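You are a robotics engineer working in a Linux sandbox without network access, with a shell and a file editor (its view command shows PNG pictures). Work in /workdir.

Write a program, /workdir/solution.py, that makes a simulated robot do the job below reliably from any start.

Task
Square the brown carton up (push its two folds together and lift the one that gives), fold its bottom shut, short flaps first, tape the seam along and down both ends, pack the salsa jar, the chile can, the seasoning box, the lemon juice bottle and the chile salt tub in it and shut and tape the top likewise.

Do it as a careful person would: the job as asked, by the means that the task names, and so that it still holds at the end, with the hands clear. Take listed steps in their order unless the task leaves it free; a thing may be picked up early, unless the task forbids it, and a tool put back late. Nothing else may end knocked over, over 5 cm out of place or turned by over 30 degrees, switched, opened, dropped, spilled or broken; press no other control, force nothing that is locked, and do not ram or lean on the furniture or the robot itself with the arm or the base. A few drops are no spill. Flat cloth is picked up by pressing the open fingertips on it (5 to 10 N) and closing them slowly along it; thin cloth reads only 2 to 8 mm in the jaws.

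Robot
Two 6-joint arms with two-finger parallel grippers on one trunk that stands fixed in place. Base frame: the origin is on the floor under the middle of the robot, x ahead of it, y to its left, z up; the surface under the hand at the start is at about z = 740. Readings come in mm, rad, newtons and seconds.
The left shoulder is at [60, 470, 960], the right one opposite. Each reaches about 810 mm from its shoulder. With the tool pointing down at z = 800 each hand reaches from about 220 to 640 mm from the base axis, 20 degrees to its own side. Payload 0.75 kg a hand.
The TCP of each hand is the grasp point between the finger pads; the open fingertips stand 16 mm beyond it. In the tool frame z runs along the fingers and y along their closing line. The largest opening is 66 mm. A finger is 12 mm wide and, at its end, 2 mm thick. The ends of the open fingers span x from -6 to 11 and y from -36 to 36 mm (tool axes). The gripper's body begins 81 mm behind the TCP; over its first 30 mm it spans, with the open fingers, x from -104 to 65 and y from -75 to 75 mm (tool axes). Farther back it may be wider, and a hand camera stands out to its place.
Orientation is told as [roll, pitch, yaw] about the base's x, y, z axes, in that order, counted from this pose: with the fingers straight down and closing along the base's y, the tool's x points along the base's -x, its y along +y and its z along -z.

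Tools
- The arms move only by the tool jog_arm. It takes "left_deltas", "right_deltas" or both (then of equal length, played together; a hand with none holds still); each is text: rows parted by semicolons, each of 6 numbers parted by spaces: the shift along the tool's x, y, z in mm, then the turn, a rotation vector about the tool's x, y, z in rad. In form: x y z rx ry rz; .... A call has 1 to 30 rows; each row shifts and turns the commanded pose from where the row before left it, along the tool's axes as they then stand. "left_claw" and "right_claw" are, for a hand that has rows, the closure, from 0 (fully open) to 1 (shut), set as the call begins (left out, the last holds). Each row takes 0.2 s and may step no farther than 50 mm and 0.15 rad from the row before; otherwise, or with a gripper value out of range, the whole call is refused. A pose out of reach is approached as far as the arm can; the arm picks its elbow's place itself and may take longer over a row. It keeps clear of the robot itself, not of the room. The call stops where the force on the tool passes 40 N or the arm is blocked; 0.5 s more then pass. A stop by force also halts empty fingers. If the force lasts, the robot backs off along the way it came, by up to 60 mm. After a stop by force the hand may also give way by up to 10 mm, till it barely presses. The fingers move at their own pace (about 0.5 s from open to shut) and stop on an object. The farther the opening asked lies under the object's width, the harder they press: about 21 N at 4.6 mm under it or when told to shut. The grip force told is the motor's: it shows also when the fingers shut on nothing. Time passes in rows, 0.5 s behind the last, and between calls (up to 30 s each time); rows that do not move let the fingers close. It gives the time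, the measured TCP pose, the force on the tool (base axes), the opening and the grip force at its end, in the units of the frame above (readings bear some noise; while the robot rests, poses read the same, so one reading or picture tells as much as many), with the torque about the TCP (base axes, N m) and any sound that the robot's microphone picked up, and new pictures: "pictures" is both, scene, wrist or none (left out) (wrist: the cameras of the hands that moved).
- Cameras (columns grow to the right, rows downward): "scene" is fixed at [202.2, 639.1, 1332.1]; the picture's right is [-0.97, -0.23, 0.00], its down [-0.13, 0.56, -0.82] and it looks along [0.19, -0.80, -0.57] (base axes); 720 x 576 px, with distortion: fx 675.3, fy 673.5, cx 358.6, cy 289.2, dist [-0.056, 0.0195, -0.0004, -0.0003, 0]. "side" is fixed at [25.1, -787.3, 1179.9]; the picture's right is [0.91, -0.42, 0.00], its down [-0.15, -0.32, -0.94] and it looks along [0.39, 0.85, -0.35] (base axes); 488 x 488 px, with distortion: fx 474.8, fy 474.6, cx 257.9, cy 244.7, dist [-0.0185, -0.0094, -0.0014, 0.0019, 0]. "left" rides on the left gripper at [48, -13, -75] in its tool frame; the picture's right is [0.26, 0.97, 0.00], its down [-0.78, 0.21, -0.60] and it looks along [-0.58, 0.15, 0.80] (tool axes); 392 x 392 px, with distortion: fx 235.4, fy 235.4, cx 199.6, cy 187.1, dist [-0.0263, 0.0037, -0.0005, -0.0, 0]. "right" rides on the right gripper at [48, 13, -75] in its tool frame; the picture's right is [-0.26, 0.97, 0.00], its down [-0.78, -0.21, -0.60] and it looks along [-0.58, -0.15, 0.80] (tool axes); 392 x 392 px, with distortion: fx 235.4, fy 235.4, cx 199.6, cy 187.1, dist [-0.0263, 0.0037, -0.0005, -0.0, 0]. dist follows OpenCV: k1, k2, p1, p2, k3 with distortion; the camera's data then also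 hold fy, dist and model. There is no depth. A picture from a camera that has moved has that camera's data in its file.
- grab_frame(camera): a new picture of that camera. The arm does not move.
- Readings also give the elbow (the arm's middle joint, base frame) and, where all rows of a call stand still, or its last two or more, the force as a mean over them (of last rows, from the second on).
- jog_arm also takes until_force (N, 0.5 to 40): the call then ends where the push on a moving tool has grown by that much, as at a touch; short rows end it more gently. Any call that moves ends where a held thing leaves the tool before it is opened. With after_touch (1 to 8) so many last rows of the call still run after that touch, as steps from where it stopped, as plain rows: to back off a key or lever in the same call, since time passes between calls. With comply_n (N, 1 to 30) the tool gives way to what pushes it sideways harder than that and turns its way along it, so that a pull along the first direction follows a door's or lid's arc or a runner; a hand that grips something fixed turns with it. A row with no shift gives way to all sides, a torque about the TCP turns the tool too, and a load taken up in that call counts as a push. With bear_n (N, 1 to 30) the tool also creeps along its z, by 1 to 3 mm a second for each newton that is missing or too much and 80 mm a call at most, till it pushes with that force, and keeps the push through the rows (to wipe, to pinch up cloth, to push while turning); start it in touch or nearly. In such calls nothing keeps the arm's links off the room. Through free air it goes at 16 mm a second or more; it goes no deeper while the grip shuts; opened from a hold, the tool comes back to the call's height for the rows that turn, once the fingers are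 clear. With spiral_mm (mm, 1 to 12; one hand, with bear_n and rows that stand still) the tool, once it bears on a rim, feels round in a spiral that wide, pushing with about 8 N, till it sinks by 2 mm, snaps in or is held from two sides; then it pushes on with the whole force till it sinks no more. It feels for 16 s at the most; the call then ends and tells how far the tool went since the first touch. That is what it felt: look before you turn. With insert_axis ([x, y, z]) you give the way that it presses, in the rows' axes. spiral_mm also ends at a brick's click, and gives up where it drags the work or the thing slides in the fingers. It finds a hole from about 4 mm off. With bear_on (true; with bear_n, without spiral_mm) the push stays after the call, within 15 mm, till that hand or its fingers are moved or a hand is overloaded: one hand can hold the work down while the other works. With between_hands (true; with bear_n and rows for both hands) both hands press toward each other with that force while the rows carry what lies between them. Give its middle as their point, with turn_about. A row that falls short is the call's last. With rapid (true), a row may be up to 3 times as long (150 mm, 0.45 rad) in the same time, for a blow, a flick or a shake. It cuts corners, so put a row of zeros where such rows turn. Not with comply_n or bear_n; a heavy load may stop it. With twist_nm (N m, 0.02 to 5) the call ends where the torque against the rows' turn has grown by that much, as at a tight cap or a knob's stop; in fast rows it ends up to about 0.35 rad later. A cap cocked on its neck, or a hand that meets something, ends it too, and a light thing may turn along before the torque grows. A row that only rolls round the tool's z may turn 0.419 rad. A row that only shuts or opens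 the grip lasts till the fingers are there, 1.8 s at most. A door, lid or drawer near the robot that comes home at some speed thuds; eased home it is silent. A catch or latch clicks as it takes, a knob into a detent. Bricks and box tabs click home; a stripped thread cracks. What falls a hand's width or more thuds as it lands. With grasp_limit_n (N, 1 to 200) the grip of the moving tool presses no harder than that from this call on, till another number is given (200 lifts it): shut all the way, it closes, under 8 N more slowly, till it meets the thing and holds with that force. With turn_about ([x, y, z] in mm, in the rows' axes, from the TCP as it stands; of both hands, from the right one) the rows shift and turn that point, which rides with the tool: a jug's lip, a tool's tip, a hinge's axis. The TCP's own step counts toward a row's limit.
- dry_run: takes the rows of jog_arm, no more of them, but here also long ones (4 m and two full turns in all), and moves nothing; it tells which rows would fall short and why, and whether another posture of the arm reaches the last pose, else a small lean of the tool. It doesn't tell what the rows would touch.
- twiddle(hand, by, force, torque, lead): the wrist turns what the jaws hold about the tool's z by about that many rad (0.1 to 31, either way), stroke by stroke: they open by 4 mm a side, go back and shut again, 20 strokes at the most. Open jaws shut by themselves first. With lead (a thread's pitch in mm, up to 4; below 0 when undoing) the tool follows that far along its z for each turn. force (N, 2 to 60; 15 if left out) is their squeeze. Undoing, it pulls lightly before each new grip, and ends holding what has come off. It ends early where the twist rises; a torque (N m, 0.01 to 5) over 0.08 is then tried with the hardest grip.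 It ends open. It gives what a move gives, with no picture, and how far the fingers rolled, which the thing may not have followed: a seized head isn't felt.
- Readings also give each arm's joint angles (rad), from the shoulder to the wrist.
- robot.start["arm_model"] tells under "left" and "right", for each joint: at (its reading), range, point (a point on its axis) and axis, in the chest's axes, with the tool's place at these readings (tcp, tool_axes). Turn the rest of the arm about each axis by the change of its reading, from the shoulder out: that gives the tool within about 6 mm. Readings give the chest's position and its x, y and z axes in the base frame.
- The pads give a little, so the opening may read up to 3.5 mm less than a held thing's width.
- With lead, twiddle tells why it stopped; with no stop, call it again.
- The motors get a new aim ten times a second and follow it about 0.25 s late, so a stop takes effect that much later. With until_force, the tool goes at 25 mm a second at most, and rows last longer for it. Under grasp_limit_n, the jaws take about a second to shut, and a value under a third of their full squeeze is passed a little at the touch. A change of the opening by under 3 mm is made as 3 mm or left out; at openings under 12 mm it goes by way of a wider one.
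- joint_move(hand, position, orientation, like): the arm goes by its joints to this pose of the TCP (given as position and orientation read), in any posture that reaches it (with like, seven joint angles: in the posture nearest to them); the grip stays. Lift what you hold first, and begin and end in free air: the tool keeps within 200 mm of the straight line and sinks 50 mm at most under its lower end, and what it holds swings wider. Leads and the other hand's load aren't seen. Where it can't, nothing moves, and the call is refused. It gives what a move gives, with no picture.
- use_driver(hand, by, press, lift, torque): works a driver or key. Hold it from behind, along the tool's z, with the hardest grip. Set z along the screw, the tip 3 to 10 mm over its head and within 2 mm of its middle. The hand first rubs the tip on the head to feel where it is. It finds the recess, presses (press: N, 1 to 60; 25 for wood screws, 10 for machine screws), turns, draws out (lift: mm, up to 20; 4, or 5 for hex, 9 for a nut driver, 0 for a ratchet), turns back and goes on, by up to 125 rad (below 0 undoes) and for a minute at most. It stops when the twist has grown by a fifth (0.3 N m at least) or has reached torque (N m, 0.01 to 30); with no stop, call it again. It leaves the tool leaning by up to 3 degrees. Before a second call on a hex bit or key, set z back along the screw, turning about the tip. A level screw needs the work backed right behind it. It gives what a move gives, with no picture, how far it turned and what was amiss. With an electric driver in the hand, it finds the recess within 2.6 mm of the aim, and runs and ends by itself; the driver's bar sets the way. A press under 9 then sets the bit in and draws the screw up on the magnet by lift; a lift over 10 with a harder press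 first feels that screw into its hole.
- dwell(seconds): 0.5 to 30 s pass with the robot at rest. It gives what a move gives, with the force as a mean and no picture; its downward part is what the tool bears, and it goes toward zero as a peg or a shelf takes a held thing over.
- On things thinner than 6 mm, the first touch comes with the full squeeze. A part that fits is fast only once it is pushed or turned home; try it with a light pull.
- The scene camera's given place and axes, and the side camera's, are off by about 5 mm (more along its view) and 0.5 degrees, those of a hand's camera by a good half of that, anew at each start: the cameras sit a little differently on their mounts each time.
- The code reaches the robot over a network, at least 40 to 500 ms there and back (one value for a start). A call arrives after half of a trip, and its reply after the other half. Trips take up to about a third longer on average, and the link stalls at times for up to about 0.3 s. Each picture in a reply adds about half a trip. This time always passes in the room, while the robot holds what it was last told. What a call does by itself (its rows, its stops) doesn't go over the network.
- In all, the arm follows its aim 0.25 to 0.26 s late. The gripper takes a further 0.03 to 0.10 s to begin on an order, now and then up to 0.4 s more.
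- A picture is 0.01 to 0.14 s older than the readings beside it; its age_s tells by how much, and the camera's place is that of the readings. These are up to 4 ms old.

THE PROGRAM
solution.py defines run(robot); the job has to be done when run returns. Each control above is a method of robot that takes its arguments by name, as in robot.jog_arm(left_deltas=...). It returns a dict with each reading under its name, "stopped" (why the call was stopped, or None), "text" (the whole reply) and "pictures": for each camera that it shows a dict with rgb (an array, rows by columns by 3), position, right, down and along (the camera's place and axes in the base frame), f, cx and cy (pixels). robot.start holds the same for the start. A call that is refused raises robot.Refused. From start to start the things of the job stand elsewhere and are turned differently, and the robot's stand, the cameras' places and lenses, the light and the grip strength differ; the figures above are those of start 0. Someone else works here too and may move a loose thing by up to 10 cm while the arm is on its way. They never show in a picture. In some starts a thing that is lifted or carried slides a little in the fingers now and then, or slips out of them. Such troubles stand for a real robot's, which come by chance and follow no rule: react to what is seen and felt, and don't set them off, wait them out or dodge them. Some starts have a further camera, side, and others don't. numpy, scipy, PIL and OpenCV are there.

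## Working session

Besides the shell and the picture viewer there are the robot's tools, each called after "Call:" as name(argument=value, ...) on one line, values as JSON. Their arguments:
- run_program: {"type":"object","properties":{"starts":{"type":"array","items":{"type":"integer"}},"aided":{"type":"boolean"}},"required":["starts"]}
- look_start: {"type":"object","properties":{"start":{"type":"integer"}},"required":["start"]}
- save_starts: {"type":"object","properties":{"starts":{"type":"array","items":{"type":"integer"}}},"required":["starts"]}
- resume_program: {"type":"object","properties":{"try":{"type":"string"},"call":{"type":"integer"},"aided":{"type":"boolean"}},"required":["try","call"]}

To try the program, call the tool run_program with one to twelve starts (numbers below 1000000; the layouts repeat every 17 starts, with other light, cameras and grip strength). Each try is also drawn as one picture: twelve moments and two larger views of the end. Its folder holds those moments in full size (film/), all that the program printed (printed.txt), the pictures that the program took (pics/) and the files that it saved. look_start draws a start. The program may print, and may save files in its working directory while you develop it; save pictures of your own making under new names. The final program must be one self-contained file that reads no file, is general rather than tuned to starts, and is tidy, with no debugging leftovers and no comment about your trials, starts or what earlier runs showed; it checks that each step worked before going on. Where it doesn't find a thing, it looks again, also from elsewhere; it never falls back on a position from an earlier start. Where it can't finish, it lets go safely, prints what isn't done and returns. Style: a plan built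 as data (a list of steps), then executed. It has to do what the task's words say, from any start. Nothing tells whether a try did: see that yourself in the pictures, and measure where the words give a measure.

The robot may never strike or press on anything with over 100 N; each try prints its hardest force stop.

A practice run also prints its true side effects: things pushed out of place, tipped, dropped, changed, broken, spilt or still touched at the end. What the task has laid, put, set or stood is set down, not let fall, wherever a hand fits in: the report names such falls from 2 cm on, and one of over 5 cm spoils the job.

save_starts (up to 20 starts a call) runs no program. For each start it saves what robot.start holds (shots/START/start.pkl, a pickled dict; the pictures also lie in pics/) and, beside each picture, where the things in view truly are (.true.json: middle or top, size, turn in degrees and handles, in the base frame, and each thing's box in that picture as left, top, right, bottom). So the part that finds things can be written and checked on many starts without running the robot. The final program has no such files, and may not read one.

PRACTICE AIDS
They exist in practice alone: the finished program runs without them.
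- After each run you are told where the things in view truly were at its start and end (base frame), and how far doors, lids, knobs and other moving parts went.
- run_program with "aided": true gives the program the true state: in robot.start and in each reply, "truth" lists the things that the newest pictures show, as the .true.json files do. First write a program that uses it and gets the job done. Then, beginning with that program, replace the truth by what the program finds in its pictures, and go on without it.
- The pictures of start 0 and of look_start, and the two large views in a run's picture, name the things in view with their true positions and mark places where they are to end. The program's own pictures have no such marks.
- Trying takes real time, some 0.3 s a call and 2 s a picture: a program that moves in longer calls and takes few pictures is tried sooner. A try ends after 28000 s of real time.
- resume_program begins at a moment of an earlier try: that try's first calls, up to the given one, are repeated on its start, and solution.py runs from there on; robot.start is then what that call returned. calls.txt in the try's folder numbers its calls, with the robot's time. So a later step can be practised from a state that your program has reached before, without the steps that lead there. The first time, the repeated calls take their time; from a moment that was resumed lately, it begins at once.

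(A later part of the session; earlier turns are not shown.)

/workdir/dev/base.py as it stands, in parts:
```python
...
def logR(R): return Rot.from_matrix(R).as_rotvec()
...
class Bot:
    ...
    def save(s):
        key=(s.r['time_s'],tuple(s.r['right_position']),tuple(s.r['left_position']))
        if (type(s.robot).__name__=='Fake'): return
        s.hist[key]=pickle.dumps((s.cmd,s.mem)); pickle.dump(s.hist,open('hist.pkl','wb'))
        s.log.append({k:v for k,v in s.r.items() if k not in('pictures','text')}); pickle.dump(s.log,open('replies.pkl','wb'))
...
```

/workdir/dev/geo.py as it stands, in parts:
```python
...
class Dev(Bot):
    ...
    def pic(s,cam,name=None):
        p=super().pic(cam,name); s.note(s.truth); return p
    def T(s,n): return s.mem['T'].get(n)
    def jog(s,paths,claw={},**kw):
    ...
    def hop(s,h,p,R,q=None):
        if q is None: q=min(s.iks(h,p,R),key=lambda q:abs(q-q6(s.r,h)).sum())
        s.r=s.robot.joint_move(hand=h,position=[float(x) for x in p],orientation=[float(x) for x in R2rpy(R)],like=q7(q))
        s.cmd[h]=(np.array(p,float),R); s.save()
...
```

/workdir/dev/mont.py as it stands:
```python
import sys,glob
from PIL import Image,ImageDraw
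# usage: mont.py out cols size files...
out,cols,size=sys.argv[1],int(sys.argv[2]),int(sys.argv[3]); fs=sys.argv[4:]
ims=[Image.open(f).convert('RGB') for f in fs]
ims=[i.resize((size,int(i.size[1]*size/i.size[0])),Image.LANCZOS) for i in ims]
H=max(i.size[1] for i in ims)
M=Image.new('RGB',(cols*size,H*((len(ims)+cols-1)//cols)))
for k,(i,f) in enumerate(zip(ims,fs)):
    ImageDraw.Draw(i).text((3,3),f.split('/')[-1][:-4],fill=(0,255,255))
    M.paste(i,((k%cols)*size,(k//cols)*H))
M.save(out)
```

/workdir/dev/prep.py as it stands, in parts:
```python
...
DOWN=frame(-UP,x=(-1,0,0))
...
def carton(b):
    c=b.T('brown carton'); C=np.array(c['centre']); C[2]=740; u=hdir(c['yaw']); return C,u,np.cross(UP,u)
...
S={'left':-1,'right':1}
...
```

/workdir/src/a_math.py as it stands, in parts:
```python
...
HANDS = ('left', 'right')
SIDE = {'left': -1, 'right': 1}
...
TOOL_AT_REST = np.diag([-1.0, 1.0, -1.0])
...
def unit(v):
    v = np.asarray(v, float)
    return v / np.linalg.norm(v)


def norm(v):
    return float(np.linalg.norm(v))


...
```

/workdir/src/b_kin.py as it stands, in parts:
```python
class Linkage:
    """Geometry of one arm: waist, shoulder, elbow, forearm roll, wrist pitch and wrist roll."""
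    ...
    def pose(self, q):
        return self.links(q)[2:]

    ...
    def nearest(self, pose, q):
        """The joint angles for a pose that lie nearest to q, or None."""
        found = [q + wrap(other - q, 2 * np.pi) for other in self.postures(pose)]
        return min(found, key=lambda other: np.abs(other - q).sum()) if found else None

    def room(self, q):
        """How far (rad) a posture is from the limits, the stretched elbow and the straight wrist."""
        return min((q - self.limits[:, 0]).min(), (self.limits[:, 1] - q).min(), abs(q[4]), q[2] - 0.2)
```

Call:
run_program(starts=[7,24], aided=true)

```text
start 7: the program crashed; ended at 14 s after 9 calls; force stops 0; side effects: kit mix was dropped, not set down; seasoning box was let fall 6 cm into its place; picture: runs/067_start7/film.png
truly, at the start (base frame, mm): brown carton middle [315.0, 75.0, 742.0], turned -90.0 degrees; salsa jar middle [417.0, 287.0, 778.0], turned 28.0 degrees; brown carton inside top [268.0, 75.0, 813.0], turned -90.0 degrees; chile can middle [499.0, 32.0, 770.0], turned 83.0 degrees; seasoning box middle [526.0, 219.0, 779.0], turned 67.0 degrees; lemon juice bottle middle [474.0, -83.0, 782.0], turned -48.0 degrees; chile salt tub middle [490.0, -160.0, 781.0], turned -90.0 degrees; brown carton back wall middle [315.0, -65.0, 751.0], turned to 178.0 degrees (shut 90.0, open 0.0); brown carton back top flap middle [404.0, -65.0, 751.0], turned to 0.0 degrees (shut 90.0, open 0.0); brown carton back bottom flap middle [226.0, -65.0, 751.0], turned to 0.0 degrees (shut 90.0, open 0.0); red tape gun middle [356.0, -283.0, 769.0], turned 5.0 degrees; brown carton front top flap middle [404.0, 75.0, 742.0], turned to 0.0 degrees (shut 90.0, open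 0.0); brown carton left wall middle [315.0, 110.0, 748.0], turned to 2.0 degrees (shut 90.0, open 0.0); brown carton left top flap middle [400.0, 110.0, 748.0], turned to 0.0 degrees (shut 90.0, open 0.0); brown carton front bottom flap middle [226.0, 75.0, 742.0], turned to 0.0 degrees (shut 90.0, open 0.0); brown carton left bottom flap middle [230.0, 110.0, 748.0], turned to 0.0 degrees (shut 90.0, open 0.0)
truly, at the end (base frame, mm): brown carton middle [315.0, 75.0, 742.0], turned -90.0 degrees; salsa jar middle [417.0, 287.0, 778.0], turned 28.0 degrees; brown carton inside top [268.0, 75.0, 813.0], turned -90.0 degrees; chile can middle [499.0, 32.0, 770.0], turned 83.0 degrees; seasoning box middle [517.0, 255.0, 779.0], turned 68.0 degrees; lemon juice bottle middle [474.0, -83.0, 782.0], turned -48.0 degrees; chile salt tub middle [490.0, -160.0, 781.0], turned -90.0 degrees; brown carton back wall middle [315.0, -65.0, 751.0], turned to 178.0 degrees (shut 90.0, open 0.0); brown carton back top flap middle [404.0, -65.0, 751.0], turned to 0.0 degrees (shut 90.0, open 0.0); brown carton back bottom flap middle [226.0, -65.0, 751.0], turned to 0.0 degrees (shut 90.0, open 0.0); brown carton left top flap middle [400.0, 110.0, 748.0], turned to 0.0 degrees (shut 90.0, open 0.0); red tape gun middle [356.0, -283.0, 769.0], turned 5.0 degrees; brown carton front top flap middle [404.0, 75.0, 742.0], turned to 0.0 degrees (shut 90.0, open 0.0); carton leaflet middle [669.0, 5.0, 873.0], turned -90.0 degrees; brown carton left wall middle [315.0, 110.0, 748.0], turned to 2.0 degrees (shut 90.0, open 0.0); brown carton front bottom flap middle [226.0, 75.0, 742.0], turned to 0.0 degrees (shut 90.0, open 0.0)
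truly, parts that move: brown carton back wall turns from 90 (shut) to 0 (open) degrees: 178 at the start, 178 to 178 on the way, 178 at the end; brown carton back top flap turns from 90 (shut) to 0 (open) degrees: 0 at the start, 0 to 0 on the way, 0 at the end; brown carton back bottom flap turns from 90 (shut) to 0 (open) degrees: 0 at the start, 0 to 0 on the way, 0 at the end; brown carton front top flap turns from 90 (shut) to 0 (open) degrees: 0 at the start, 0 to 0 on the way, 0 at the end; brown carton left wall turns from 90 (shut) to 0 (open) degrees: 2 at the start, 2 to 2 on the way, 2 at the end; brown carton left top flap turns from 90 (shut) to 0 (open) degrees: 0 at the start, 0 to 0 on the way, 0 at the end; brown carton front bottom flap turns from 90 (shut) to 0 (open) degrees: 0 at the start, 0 to 0 on the way, 0 at the end; brown carton left bottom flap turns from 90 (shut) to 0 (open) degrees: 0 at the start, 0 to 0 on the way, 0 at the end
  STOP stopped in row 5 (left hand): the held thing left the tool; the commanded pose is now the measured one
Traceback (most recent call last):
  File "solution.py", line 15, in run
    b.by(h,(0,0,-55),step=15); b.claw(h,1); b.by(h,(0,0,200)); home=b.cmd[h]; qh=q6(b.r,h); b.hop(h,np.array([330.,-S[h]*170,990]),DOWN); q=L.nearest(b.cmd[h],q6(b.r,h)); n=0
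                                            ~~~~^^^^^^^^^^^^^
  File "/workdir/dev/base.py", line 118, in by
    return s.to(h,s.cmd[h][0]+np.array(d,float),None,claw,**kw)
           ~~~~^^^^^^^^^^^^^^^^^^^^^^^^^^^^^^^^^^^^^^^^^^^^^^^^
  File "/workdir/dev/base.py", line 116, in to
    return s.go({h:(p,R)},{h:claw} if claw is not None else {},**kw)
           ~~~~^^^^^^^^^^^^^^^^^^^^^^^^^^^^^^^^^^^^^^^^^^^^^^^^^^^^^
  File "/workdir/dev/base.py", line 114, in go
    return s.jog({h:s.line(s.cmd[h],tg[h],n=n) for h in tg},claw,**kw)
           ~~~~~^^^^^^^^^^^^^^^^^^^^^^^^^^^^^^^^^^^^^^^^^^^^^^^^^^^^^^
  File "/workdir/dev/geo.py", line 69, in jog
    return super().jog(paths,claw,**kw)
           ~~~~~~~~~~~^^^^^^^^^^^^^^^^^
  File "/workdir/dev/base.py", line 102, in jog
    if 'until_force' not in kw and not s.mem.get('lax'): raise SystemError('stop')
                                                         ^^^^^^^^^^^^^^^^^^^^^^^^^
SystemError: stop

start 24: the program crashed; ended at 10 s after 9 calls; force stops 0; side effects: kit mix was dropped, not set down; seasoning box was let fall 7 cm into its place; picture: runs/067_start24/film.png
truly, at the start (base frame, mm): brown carton middle [315.0, 75.0, 742.0], turned -90.0 degrees; salsa jar middle [417.0, 287.0, 778.0], turned 28.0 degrees; brown carton inside top [268.0, 75.0, 813.0], turned -90.0 degrees; chile can middle [499.0, 32.0, 770.0], turned 83.0 degrees; seasoning box middle [526.0, 219.0, 779.0], turned 67.0 degrees; lemon juice bottle middle [474.0, -83.0, 782.0], turned -48.0 degrees; chile salt tub middle [490.0, -160.0, 781.0], turned -90.0 degrees; brown carton back wall middle [315.0, -65.0, 751.0], turned to 178.0 degrees (shut 90.0, open 0.0); brown carton back bottom flap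 middle [226.0, -65.0, 751.0], turned to 0.0 degrees (shut 90.0, open 0.0); brown carton right wall middle [315.0, -100.0, 744.0], turned to 2.0 degrees (shut 90.0, open 0.0); brown carton right bottom flap middle [230.0, -100.0, 744.0], turned to -0.0 degrees (shut 90.0, open 0.0); brown carton back top flap middle [404.0, -65.0, 751.0], turned to 0.0 degrees (shut 90.0, open 0.0); brown carton right top flap middle [400.0, -100.0, 744.0], turned to -0.0 degrees (shut 90.0, open 0.0); brown carton front bottom flap middle [226.0, 75.0, 742.0], turned to 0.0 degrees (shut 90.0, open 0.0); brown carton left wall middle [315.0, 110.0, 748.0], turned to 2.0 degrees (shut 90.0, open 0.0); brown carton left bottom flap middle [230.0, 110.0, 748.0], turned to 0.0 degrees (shut 90.0, open 0.0)
truly, at the end (base frame, mm): brown carton middle [315.0, 75.0, 742.0], turned -90.0 degrees; salsa jar middle [417.0, 287.0, 778.0], turned 28.0 degrees; brown carton inside top [268.0, 75.0, 813.0], turned -90.0 degrees; chile can middle [499.0, 32.0, 770.0], turned 83.0 degrees; seasoning box middle [515.0, 260.0, 779.0], turned 74.0 degrees; lemon juice bottle middle [474.0, -83.0, 782.0], turned -48.0 degrees; chile salt tub middle [490.0, -160.0, 781.0], turned -90.0 degrees; bamboo stake middle [592.0, 470.0, 852.0], turned -90.0 degrees; brown carton left top flap middle [400.0, 110.0, 748.0], turned to 0.0 degrees (shut 90.0, open 0.0); carton leaflet middle [669.0, 5.0, 873.0], turned -90.0 degrees; brown carton back wall middle [315.0, -65.0, 751.0], turned to 178.0 degrees (shut 90.0, open 0.0); brown carton front top flap middle [404.0, 75.0, 742.0], turned to 0.0 degrees (shut 90.0, open 0.0); brown carton back bottom flap middle [226.0, -65.0, 751.0], turned to 0.0 degrees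 (shut 90.0, open 0.0); brown carton right wall middle [315.0, -100.0, 744.0], turned to 2.0 degrees (shut 90.0, open 0.0); brown carton right bottom flap middle [230.0, -100.0, 744.0], turned to -0.0 degrees (shut 90.0, open 0.0); brown carton back top flap middle [404.0, -65.0, 751.0], turned to 0.0 degrees (shut 90.0, open 0.0)
truly, parts that move: brown carton back wall turns from 90 (shut) to 0 (open) degrees: 178 at the start, 178 to 178 on the way, 178 at the end; brown carton back bottom flap turns from 90 (shut) to 0 (open) degrees: 0 at the start, 0 to 0 on the way, 0 at the end; brown carton right wall turns from 90 (shut) to 0 (open) degrees: 2 at the start, 2 to 2 on the way, 2 at the end; brown carton right bottom flap turns from 90 (shut) to 0 (open) degrees: -0 at the start, -0 to -0 on the way, -0 at the end; brown carton back top flap turns from 90 (shut) to 0 (open) degrees: 0 at the start, 0 to 0 on the way, 0 at the end; brown carton right top flap turns from 90 (shut) to 0 (open) degrees: -0 at the start, -0 to -0 on the way, -0 at the end; brown carton front bottom flap turns from 90 (shut) to 0 (open) degrees: 0 at the start, 0 to 0 on the way, 0 at the end; brown carton left wall turns from 90 (shut) to 0 (open) degrees: 2 at the start, 2 to 2 on the way, 2 at the end
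  STOP stopped in row 5 (left hand): the held thing left the tool; the commanded pose is now the measured one
Traceback (most recent call last):
  File "solution.py", line 15, in run
    b.by(h,(0,0,-55),step=15); b.claw(h,1); b.by(h,(0,0,200)); home=b.cmd[h]; qh=q6(b.r,h); b.hop(h,np.array([330.,-S[h]*170,990]),DOWN); q=L.nearest(b.cmd[h],q6(b.r,h)); n=0
                                            ~~~~^^^^^^^^^^^^^
  File "/workdir/dev/base.py", line 118, in by
    return s.to(h,s.cmd[h][0]+np.array(d,float),None,claw,**kw)
           ~~~~^^^^^^^^^^^^^^^^^^^^^^^^^^^^^^^^^^^^^^^^^^^^^^^^
  File "/workdir/dev/base.py", line 116, in to
    return s.go({h:(p,R)},{h:claw} if claw is not None else {},**kw)
           ~~~~^^^^^^^^^^^^^^^^^^^^^^^^^^^^^^^^^^^^^^^^^^^^^^^^^^^^^
  File "/workdir/dev/base.py", line 114, in go
    return s.jog({h:s.line(s.cmd[h],tg[h],n=n) for h in tg},claw,**kw)
           ~~~~~^^^^^^^^^^^^^^^^^^^^^^^^^^^^^^^^^^^^^^^^^^^^^^^^^^^^^^
  File "/workdir/dev/geo.py", line 69, in jog
    return super().jog(paths,claw,**kw)
           ~~~~~~~~~~~^^^^^^^^^^^^^^^^^
  File "/workdir/dev/base.py", line 102, in jog
    if 'until_force' not in kw and not s.mem.get('lax'): raise SystemError('stop')
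                                                         ^^^^^^^^^^^^^^^^^^^^^^^^^
SystemError: stop
```

```bash
cd /workdir; cat > solution.py <<'E'
import sys; sys.path.insert(0,'/workdir/dev')
from prep import *
import types
K=types.ModuleType('K'); exec(open('/workdir/src/a_math.py').read()+open('/workdir/src/b_kin.py').read(),K.__dict__)
def run(robot):
    b=Dev(robot); b.pic('scene'); rng=np.random.default_rng(1); D=[]; C,u,v=carton(b); M=C+70*u
    b.hop('right',np.array([250.,-400,1050]),DOWN)
    for h in('left','right'):
        L=K.Linkage(h,robot.start); home=(np.array([300.,-S[h]*250,1020]),DOWN); b.hop(h,*home); qh=q6(b.r,h); q=L.nearest(home,qh); n=0
        for tries in range(30000):
            if n>=24: break
            q2=np.array([rng.uniform(.4,1.5),rng.uniform(-.6,1.0),rng.uniform(.6,2.3),rng.uniform(-1.9,1.9),rng.uniform(.3,2.0),rng.uniform(-2.8,2.8)])
            if n%3: q2=q+rng.uniform(-.15,.15,6)
            p,R=L.pose(q2); c=p+R@CAMP[h]; d=M-c
            if not(900<p[2]<1100 and 150<p[0]<480 and 230<np.linalg.norm(d)<480 and unit(d)@R@unit([-.45,0,.9])>.9 and L.room(q2)>.2): continue
            path=[q+(q2-q)*k/m for m in [max(3,int(abs(q2-q).max()/.05)+1)] for k in range(1,m+1)]; P=[L.pose(x) for x in path]
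            if any(p[2]<890 or not 120<p[0]<490 or R[2,2]>-0.25 or (p+R@[-110,0,-110])[2]<900 for p,R in P): continue
            if max(np.linalg.norm(logR(a[1].T@c_[1])) for a,c_ in zip([L.pose(q)]+P,P))>.148: continue
            Bot.jog(b,{h:P}); pic=b.pic(h); n+=1
            D.append(dict(h=h,q0=q,q=q2,read=L.nearest(b.pose(h),q2),pic=pic,truth=b.truth,r={k:v for k,v in b.r.items() if k!='pictures'})); q=q2
        b.hop(h,np.array([250.,-S[h]*400,1050]),DOWN,qh); print(h,n,tries)
    if type(robot).__name__!='Fake': pickle.dump(dict(D=D,start=robot.start,scene=b.pic('scene'),truth=b.mem['T']),open('D.pkl','wb'))
E
cd /tmp; time timeout 100 python3 /workdir/dev/fake.py 7 | tail -5;  timeout 100 python3 /workdir/dev/fake.py 3 | tail -5
```

```text
left 24 910
right 24 502
left 24 637
right 24 679
real	0m1.290s
user	0m1.281s
sys	0m0.061s
```

Call:
run_program(starts=[7,3], aided=true)

```text
start 7: the program ran to its end; ended at 250 s after 118 calls; force stops 0; side effects: none; picture: runs/068_start7/film.png
truly, at the start (base frame, mm): brown carton middle [315.0, 75.0, 742.0], turned -90.0 degrees; salsa jar middle [417.0, 287.0, 778.0], turned 28.0 degrees; brown carton inside top [268.0, 75.0, 813.0], turned -90.0 degrees; chile can middle [499.0, 32.0, 770.0], turned 83.0 degrees; seasoning box middle [526.0, 219.0, 779.0], turned 67.0 degrees; lemon juice bottle middle [474.0, -83.0, 782.0], turned -48.0 degrees; chile salt tub middle [490.0, -160.0, 781.0], turned -90.0 degrees; brown carton back wall middle [315.0, -65.0, 751.0], turned to 178.0 degrees (shut 90.0, open 0.0); brown carton back top flap middle [404.0, -65.0, 751.0], turned to 0.0 degrees (shut 90.0, open 0.0); brown carton back bottom flap middle [226.0, -65.0, 751.0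], turned to 0.0 degrees (shut 90.0, open 0.0); red tape gun middle [356.0, -283.0, 769.0], turned 5.0 degrees; brown carton front top flap middle [404.0, 75.0, 742.0], turned to 0.0 degrees (shut 90.0, open 0.0); brown carton left wall middle [315.0, 110.0, 748.0], turned to 2.0 degrees (shut 90.0, open 0.0); brown carton left top flap middle [400.0, 110.0, 748.0], turned to 0.0 degrees (shut 90.0, open 0.0); brown carton front bottom flap middle [226.0, 75.0, 742.0], turned to 0.0 degrees (shut 90.0, open 0.0); brown carton left bottom flap middle [230.0, 110.0, 748.0], turned to 0.0 degrees (shut 90.0, open 0.0)
truly, at the end (base frame, mm): brown carton middle [315.0, 75.0, 742.0], turned -90.0 degrees; salsa jar middle [417.0, 287.0, 778.0], turned 28.0 degrees; brown carton inside top [268.0, 75.0, 813.0], turned -90.0 degrees; chile can middle [499.0, 32.0, 770.0], turned 83.0 degrees; seasoning box middle [526.0, 219.0, 779.0], turned 67.0 degrees; lemon juice bottle middle [474.0, -83.0, 782.0], turned -48.0 degrees; chile salt tub middle [490.0, -160.0, 781.0], turned -90.0 degrees; tall press post middle [230.0, -581.0, 790.0], turned -90.0 degrees; red tape gun middle [356.0, -283.0, 769.0], turned 5.0 degrees; press lever middle [399.0, -513.0, 751.0], turned -90.0 degrees; short press post middle [230.0, -629.0, 778.0], turned -90.0 degrees; tall press post middle [230.0, -677.0, 790.0], turned -90.0 degrees; post holder middle [230.0, -653.0, 750.0], turned -90.0 degrees; pressing plate middle [396.0, -657.0, 762.0], turned -90.0 degrees; brown carton left bottom flap middle [230.0, 110.0, 748.0], turned to 0.0 degrees (shut 90.0, open 0.0); short press post middle [230.0, -725.0, 778.0], turned -90.0 degrees
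truly, parts that move: brown carton back wall turns from 90 (shut) to 0 (open) degrees: 178 at the start, 178 to 178 on the way, 178 at the end; brown carton back top flap turns from 90 (shut) to 0 (open) degrees: 0 at the start, 0 to 0 on the way, 0 at the end; brown carton back bottom flap turns from 90 (shut) to 0 (open) degrees: 0 at the start, 0 to 0 on the way, 0 at the end; brown carton front top flap turns from 90 (shut) to 0 (open) degrees: 0 at the start, 0 to 0 on the way, 0 at the end; brown carton left wall turns from 90 (shut) to 0 (open) degrees: 2 at the start, 2 to 2 on the way, 2 at the end; brown carton left top flap turns from 90 (shut) to 0 (open) degrees: 0 at the start, 0 to 0 on the way, 0 at the end; brown carton front bottom flap turns from 90 (shut) to 0 (open) degrees: 0 at the start, 0 to 0 on the way, 0 at the end; brown carton left bottom flap turns from 90 (shut) to 0 (open) degrees: 0 at the start, 0 to 0 on the way, 0 at the end
left 24 910
right 24 502

start 3: the program ran to its end; ended at 209 s after 116 calls; force stops 0; side effects: none; picture: runs/068_start3/film.png
truly, at the start (base frame, mm): brown carton middle [404.0, 55.0, 742.0], turned -89.0 degrees; salsa jar middle [427.0, 267.0, 778.0], turned -60.0 degrees; brown carton inside top [357.0, 54.0, 813.0], turned -89.0 degrees; chile can middle [629.0, 299.0, 770.0], turned -127.0 degrees; seasoning box middle [587.0, 184.0, 779.0], turned -15.0 degrees; lemon juice bottle middle [598.0, 68.0, 782.0], turned 70.0 degrees; chile salt tub middle [601.0, -116.0, 781.0], turned -91.0 degrees; brown carton back bottom flap middle [317.0, -87.0, 751.0], turned to 0.0 degrees (shut 90.0, open 0.0); brown carton right bottom flap middle [322.0, -122.0, 744.0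], turned to -0.0 degrees (shut 90.0, open 0.0); brown carton back wall middle [406.0, -85.0, 751.0], turned to 178.0 degrees (shut 90.0, open 0.0); brown carton front bottom flap middle [315.0, 53.0, 742.0], turned to 0.0 degrees (shut 90.0, open 0.0); brown carton right wall middle [407.0, -121.0, 744.0], turned to 2.0 degrees (shut 90.0, open 0.0); brown carton left bottom flap middle [318.0, 88.0, 748.0], turned to 0.0 degrees (shut 90.0, open 0.0); brown carton left wall middle [403.0, 90.0, 748.0], turned to 2.0 degrees (shut 90.0, open 0.0); brown carton back top flap middle [495.0, -84.0, 751.0], turned to 0.0 degrees (shut 90.0, open 0.0); red tape gun middle [406.0, -283.0, 769.0], turned 5.0 degrees
truly, at the end (base frame, mm): brown carton middle [404.0, 55.0, 742.0], turned -89.0 degrees; salsa jar middle [427.0, 267.0, 778.0], turned -60.0 degrees; brown carton inside top [357.0, 54.0, 813.0], turned -89.0 degrees; chile can middle [629.0, 299.0, 770.0], turned -127.0 degrees; seasoning box middle [587.0, 184.0, 779.0], turned -15.0 degrees; lemon juice bottle middle [598.0, 68.0, 782.0], turned 70.0 degrees; chile salt tub middle [601.0, -116.0, 781.0], turned -91.0 degrees; tall press post middle [280.0, -581.0, 790.0], turned -90.0 degrees; red tape gun middle [406.0, -283.0, 769.0], turned 5.0 degrees; short press post middle [280.0, -629.0, 778.0], turned -90.0 degrees; press lever middle [449.0, -513.0, 751.0], turned -90.0 degrees; tall press post middle [280.0, -677.0, 790.0], turned -90.0 degrees; post holder middle [280.0, -653.0, 750.0], turned -90.0 degrees; white pit collar middle [491.0, 530.0, 749.0], turned -90.0 degrees; yellow pit collar middle [441.0, 615.0, 749.0], turned -90.0 degrees; brown carton right bottom flap middle [322.0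, -122.0, 744.0], turned to -0.0 degrees (shut 90.0, open 0.0)
truly, parts that move: brown carton back bottom flap turns from 90 (shut) to 0 (open) degrees: 0 at the start, 0 to 0 on the way, 0 at the end; brown carton right bottom flap turns from 90 (shut) to 0 (open) degrees: -0 at the start, -0 to -0 on the way, -0 at the end; brown carton back wall turns from 90 (shut) to 0 (open) degrees: 178 at the start, 178 to 178 on the way, 178 at the end; brown carton front bottom flap turns from 90 (shut) to 0 (open) degrees: 0 at the start, 0 to 0 on the way, 0 at the end; brown carton right wall turns from 90 (shut) to 0 (open) degrees: 2 at the start, 2 to 2 on the way, 2 at the end; brown carton left bottom flap turns from 90 (shut) to 0 (open) degrees: 0 at the start, 0 to 0 on the way, 0 at the end; brown carton left wall turns from 90 (shut) to 0 (open) degrees: 2 at the start, 2 to 2 on the way, 2 at the end; brown carton back top flap turns from 90 (shut) to 0 (open) degrees: 0 at the start, 0 to 0 on the way, 0 at the end
left 24 637
right 24 679
```

```bash
cd /workdir; cat > /tmp/f.py <<'E'
import pickle,numpy as np,sys
sys.path.insert(0,'/workdir/dev')
from cam import *
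np.set_printoptions(precision=1,suppress=True,linewidth=200)
for s in (7,3):
    X=pickle.load(open(f'/workdir/runs/068_start{s}/D.pkl','rb')); D=X['D']
    for h in('left','right'):
        d=[x for x in D if x['h']==h]; dq=np.array([x['q']-x['q0'] for x in d]); e=np.array([x['q']-x['read'] for x in d])*1e3; q=np.array([x['q'] for x in d])
        for j in range(6):
            m=abs(dq[:,j])>.035; A=np.c_[np.sign(dq[m,j]),np.ones(m.sum())]; c=np.linalg.lstsq(A,e[m,j],rcond=None)[0]
            print(s,h,j,'band,bias',c,'rms',(e[m,j]-A@c).std().round(1),end=' | ')
        print()
X=pickle.load(open(f'/workdir/runs/068_start7/D.pkl','rb'))
ims=[x['pic']['rgb'] for x in X['D'][::4]]
Image.fromarray(np.vstack([np.hstack(ims[i:i+4]) for i in(0,4,8)])).save('/tmp/m.png')
for n,t in X['truth'].items():
    if 'carton' in n: print(t)
E
timeout 60 python3 /tmp/f.py
```

```text
7 left 0 band,bias [ 2.8 -2.8] rms 3.4 | 7 left 1 band,bias [ 12.4 -17.1] rms 6.3 | 7 left 2 band,bias [ 9.7 -5. ] rms 6.8 | 7 left 3 band,bias [4.9 3.1] rms 4.6 | 7 left 4 band,bias [ 5.6 -0.8] rms 3.8 | 7 left 5 band,bias [ 2.9 -4.2] rms 4.7 | 
7 right 0 band,bias [2.3 1.3] rms 2.5 | 7 right 1 band,bias [ 12.8 -17. ] rms 3.5 | 7 right 2 band,bias [ 8.3 -9. ] rms 5.4 | 7 right 3 band,bias [3.1 1.9] rms 3.6 | 7 right 4 band,bias [4.5 1.5] rms 3.0 | 7 right 5 band,bias [3.8 0.4] rms 5.7 | 
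3 left 0 band,bias [ 2.1 -2.1] rms 3.3 | 3 left 1 band,bias [  9.1 -13.7] rms 6.4 | 3 left 2 band,bias [ 9.1 -8.7] rms 4.9 | 3 left 3 band,bias [6.1 1.2] rms 8.5 | 3 left 4 band,bias [3.7 0.2] rms 3.9 | 3 left 5 band,bias [ 6.6 -2.4] rms 11.5 | 
3 right 0 band,bias [2.  0.9] rms 2.2 | 3 right 1 band,bias [  8.5 -12.7] rms 4.0 | 3 right 2 band,bias [ 6.6 -8.3] rms 5.5 | 3 right 3 band,bias [4.8 0.8] rms 4.3 | 3 right 4 band,bias [ 2.8 -1.6] rms 3.9 | 3 right 5 band,bias [ 1.3 -1. ] rms 5.6 | 
{'name': 'brown carton', 'centre': [315.0, 75.0, 742.0], 'size': [210.0, 106.0, 4.0], 'yaw': -90.0, 'tilt': 0, 'foot_top_z': [740.0, 743.0]}
{'name': 'brown carton inside', 'top': [268.0, 75.0, 813.0], 'size': [198.0, 128.0], 'yaw': -90.0}
{'name': 'brown carton back wall', 'centre': [315.0, -65.0, 751.0], 'moves': 'turns', 'axis': [-1.0, 0.0, 0.0], 'pivot': [315.0, -170.0, 749.0], 'now': 178.0, 'shut_open': [90.0, 0.0]}
{'name': 'brown carton back top flap', 'centre': [404.0, -65.0, 751.0], 'handles': [[431.0, -65.0, 751.0]], 'moves': 'turns', 'axis': [0.0, 1.0, 0.0], 'pivot': [368.0, -65.0, 751.0], 'now': 0.0, 'shut_open': [90.0, 0.0]}
{'name': 'brown carton back bottom flap', 'centre': [226.0, -65.0, 751.0], 'handles': [[199.0, -99.0, 751.0]], 'moves': 'turns', 'axis': [0.0, -1.0, 0.0], 'pivot': [262.0, -65.0, 751.0], 'now': 0.0, 'shut_open': [90.0, 0.0]}
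{'name': 'brown carton front top flap', 'centre': [404.0, 75.0, 742.0], 'handles': [[431.0, 75.0, 742.0]], 'moves': 'turns', 'axis': [0.0, -1.0, 0.0], 'pivot': [368.0, 75.0, 742.0], 'now': 0.0, 'shut_open': [90.0, 0.0]}
{'name': 'brown carton left wall', 'centre': [315.0, 110.0, 748.0], 'moves': 'turns', 'axis': [-1.0, 0.0, 0.0], 'pivot': [315.0, 40.0, 749.0], 'now': 2.0, 'shut_open': [90.0, 0.0]}
{'name': 'brown carton left top flap', 'centre': [400.0, 110.0, 748.0], 'handles': [[427.0, 110.0, 748.0]], 'moves': 'turns', 'axis': [0.0, 1.0, -0.03], 'pivot': [364.0, 110.0, 748.0], 'now': 0.0, 'shut_open': [90.0, 0.0]}
{'name': 'brown carton front bottom flap', 'centre': [226.0, 75.0, 742.0], 'handles': [[199.0, 109.0, 742.0]], 'moves': 'turns', 'axis': [0.0, 1.0, 0.0], 'pivot': [262.0, 75.0, 742.0], 'now': 0.0, 'shut_open': [90.0, 0.0]}
{'name': 'brown carton left bottom flap', 'centre': [230.0, 110.0, 748.0], 'handles': [[203.0, 88.0, 749.0]], 'moves': 'turns', 'axis': [0.0, -1.0, 0.03], 'pivot': [266.0, 110.0, 748.0], 'now': 0.0, 'shut_open': [90.0, 0.0]}
{'name': 'carton leaflet', 'centre': [669.0, 5.0, 873.0], 'size': [420.0, 193.0, 265.0], 'yaw': -90.0, 'tilt': 0, 'foot_top_z': [740.0, 1005.0]}
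{'name': 'brown carton right top flap', 'centre': [400.0, -100.0, 744.0], 'handles': [[427.0, -100.0, 744.0]], 'moves': 'turns', 'axis': [0.0, -1.0, 0.03], 'pivot': [364.0, -100.0, 744.0], 'now': -0.0, 'shut_open': [90.0, 0.0]}
{'name': 'brown carton right wall', 'centre': [315.0, -100.0, 744.0], 'moves': 'turns', 'axis': [-1.0, 0.0, 0.0], 'pivot': [315.0, -30.0, 743.0], 'now': 2.0, 'shut_open': [90.0, 0.0]}
{'name': 'brown carton right bottom flap', 'centre': [230.0, -100.0, 744.0], 'handles': [[203.0, -78.0, 743.0]], 'moves': 'turns', 'axis': [0.0, 1.0, -0.03], 'pivot': [266.0, -100.0, 744.0], 'now': -0.0, 'shut_open': [90.0, 0.0]}
```

View /tmp/m.png

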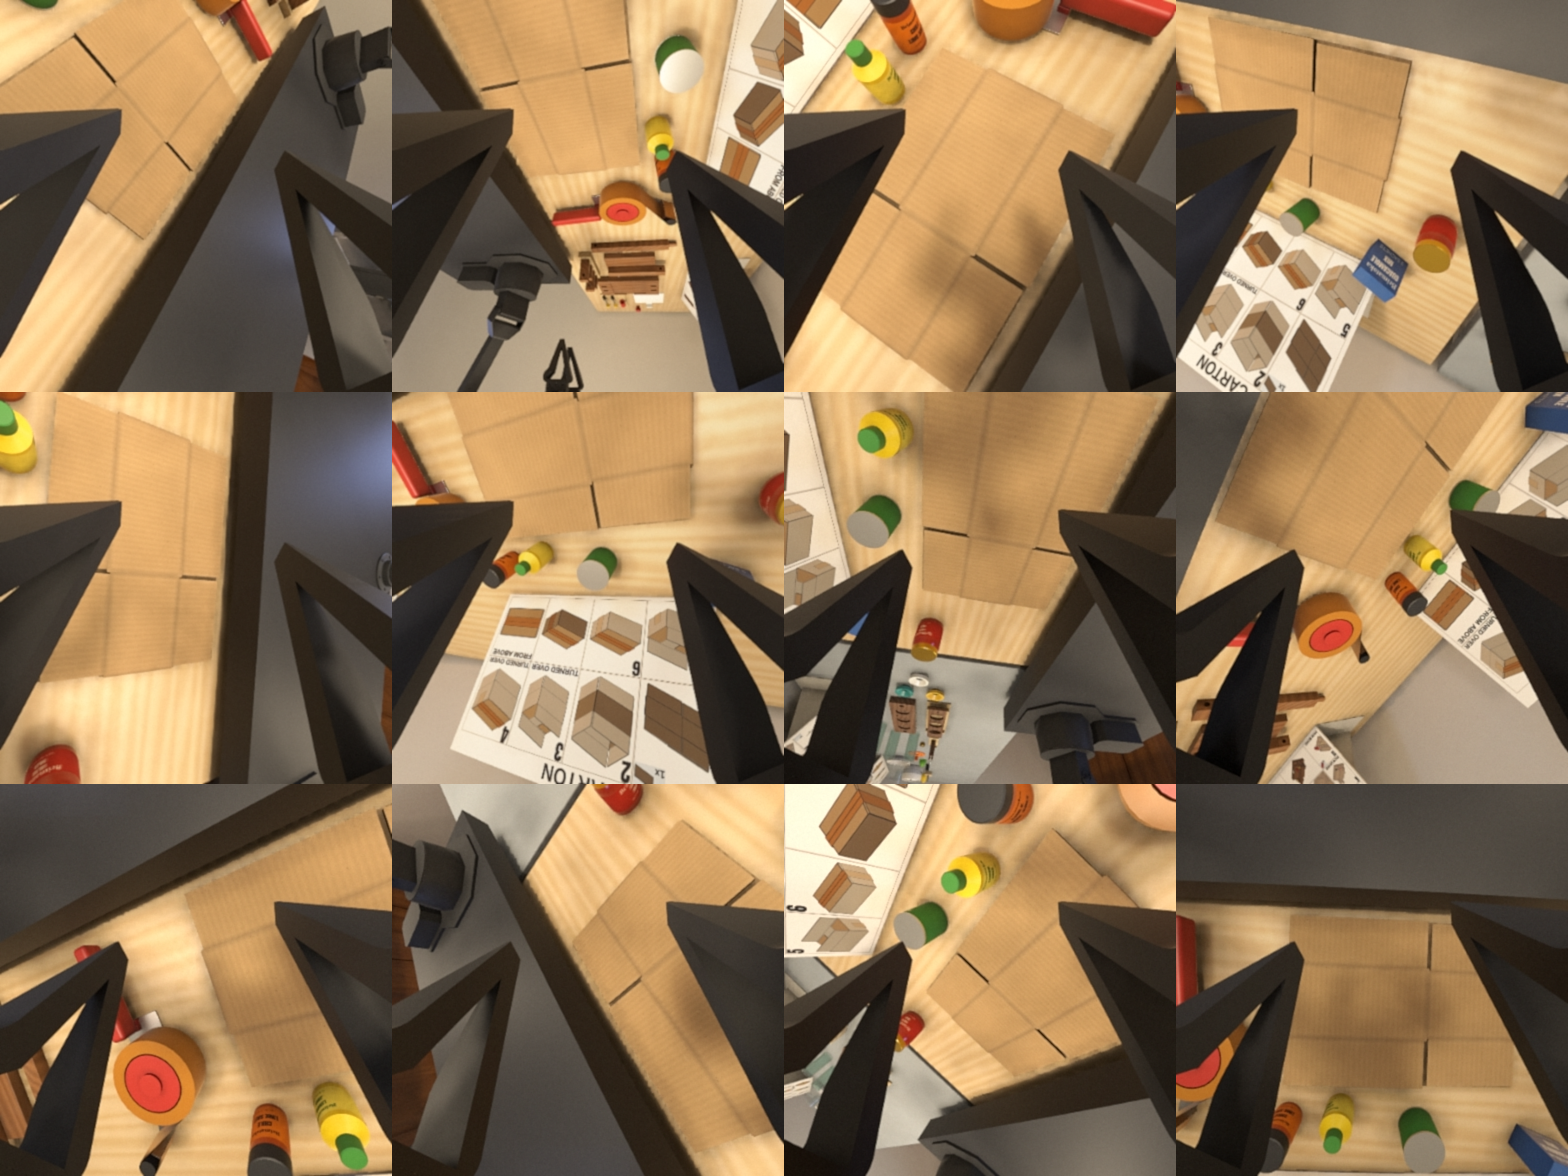

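```bash
cd /workdir; cat > /tmp/f.py <<'E'
import pickle,sys
exec(open('/workdir/src/a_math.py').read()); exec(open('/workdir/src/b_kin.py').read())
np.set_printoptions(precision=1,suppress=True,linewidth=200)
for s in (7,3):
    X=pickle.load(open(f'/workdir/runs/068_start{s}/D.pkl','rb')); D=X['D']; L=pickle.load(open(f'/workdir/runs/068_start{s}/replies.pkl','rb'))
    for h in HANDS:
        K=Linkage(h,X['start']); home=np.array([300.,-SIDE[h]*250,1020]); r=[r for r in L if norm(r[h+'_position']-home)<25][0]
        pm=np.array(r[h+'_position']); Rm=Rotation.from_euler('xyz',r[h+'_orientation']).as_matrix()@TOOL_AT_REST; W=Rm@TOOL_AT_REST.T; print(pm-home)
        d=[x for x in D if x['h']==h]; dq=np.array([x['q']-x['q0'] for x in d])
        qc=np.array([K.nearest((pm+W@(K.pose(x['q'])[0]-home),W@K.pose(x['q'])[1]),x['q']) for x in d]); e=(qc-np.array([x['read'] for x in d]))*1e3
        for j in range(6):
            m=abs(dq[:,j])>.035; A=np.c_[np.sign(dq[m,j]),np.ones(m.sum())]; c=np.linalg.lstsq(A,e[m,j],rcond=None)[0]
            print(j,c,(e[m,j]-A@c).std().round(1),end=' | ')
        print()
E
timeout 60 python3 /tmp/f.py; python3 dev/mont.py /tmp/m.png 6 260 shots/{0..16}/pics/000_scene.png shots/{0,1,2,4,5,6,8,9,10,11,12,13,14}/pics/000_left.png
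```

```text
[ 1.1  0.2 -6.8]
0 [ 2.1 -5.5] 3.5 | 1 [13.2  1.6] 7.0 | 2 [10.2 -2.7] 6.9 | 3 [5.5 9.3] 10.9 | 4 [ 6.7 -0. ] 6.5 | 5 [  6.2 -10.9] 10.6 | 
[-2.8 -4.  -5. ]
0 [ 2.3 -0.2] 2.6 | 1 [ 11.9 -18.5] 3.9 | 2 [ 4.8 14.7] 7.4 | 3 [3.5 7.6] 6.1 | 4 [2.3 0.9] 4.8 | 5 [ 3.1 -5.7] 7.7 | 
[-0.1 -1.5 -6.6]
0 [ 0.6 -1.2] 4.1 | 1 [9.8 8.6] 5.4 | 2 [  9.  -12.5] 4.8 | 3 [5.8 8.2] 13.7 | 4 [5.  1.4] 6.5 | 5 [ 8.1 -4.5] 16.3 | 
[-3.3 -4.1 -5.2]
0 [2.  0.9] 2.6 | 1 [  7.9 -14.8] 5.3 | 2 [ 2.9 16.7] 9.8 | 3 [3.2 3.5] 6.1 | 4 [ 0.7 -2.8] 7.0 | 5 [ 1.2 -4.1] 5.8 | 
```

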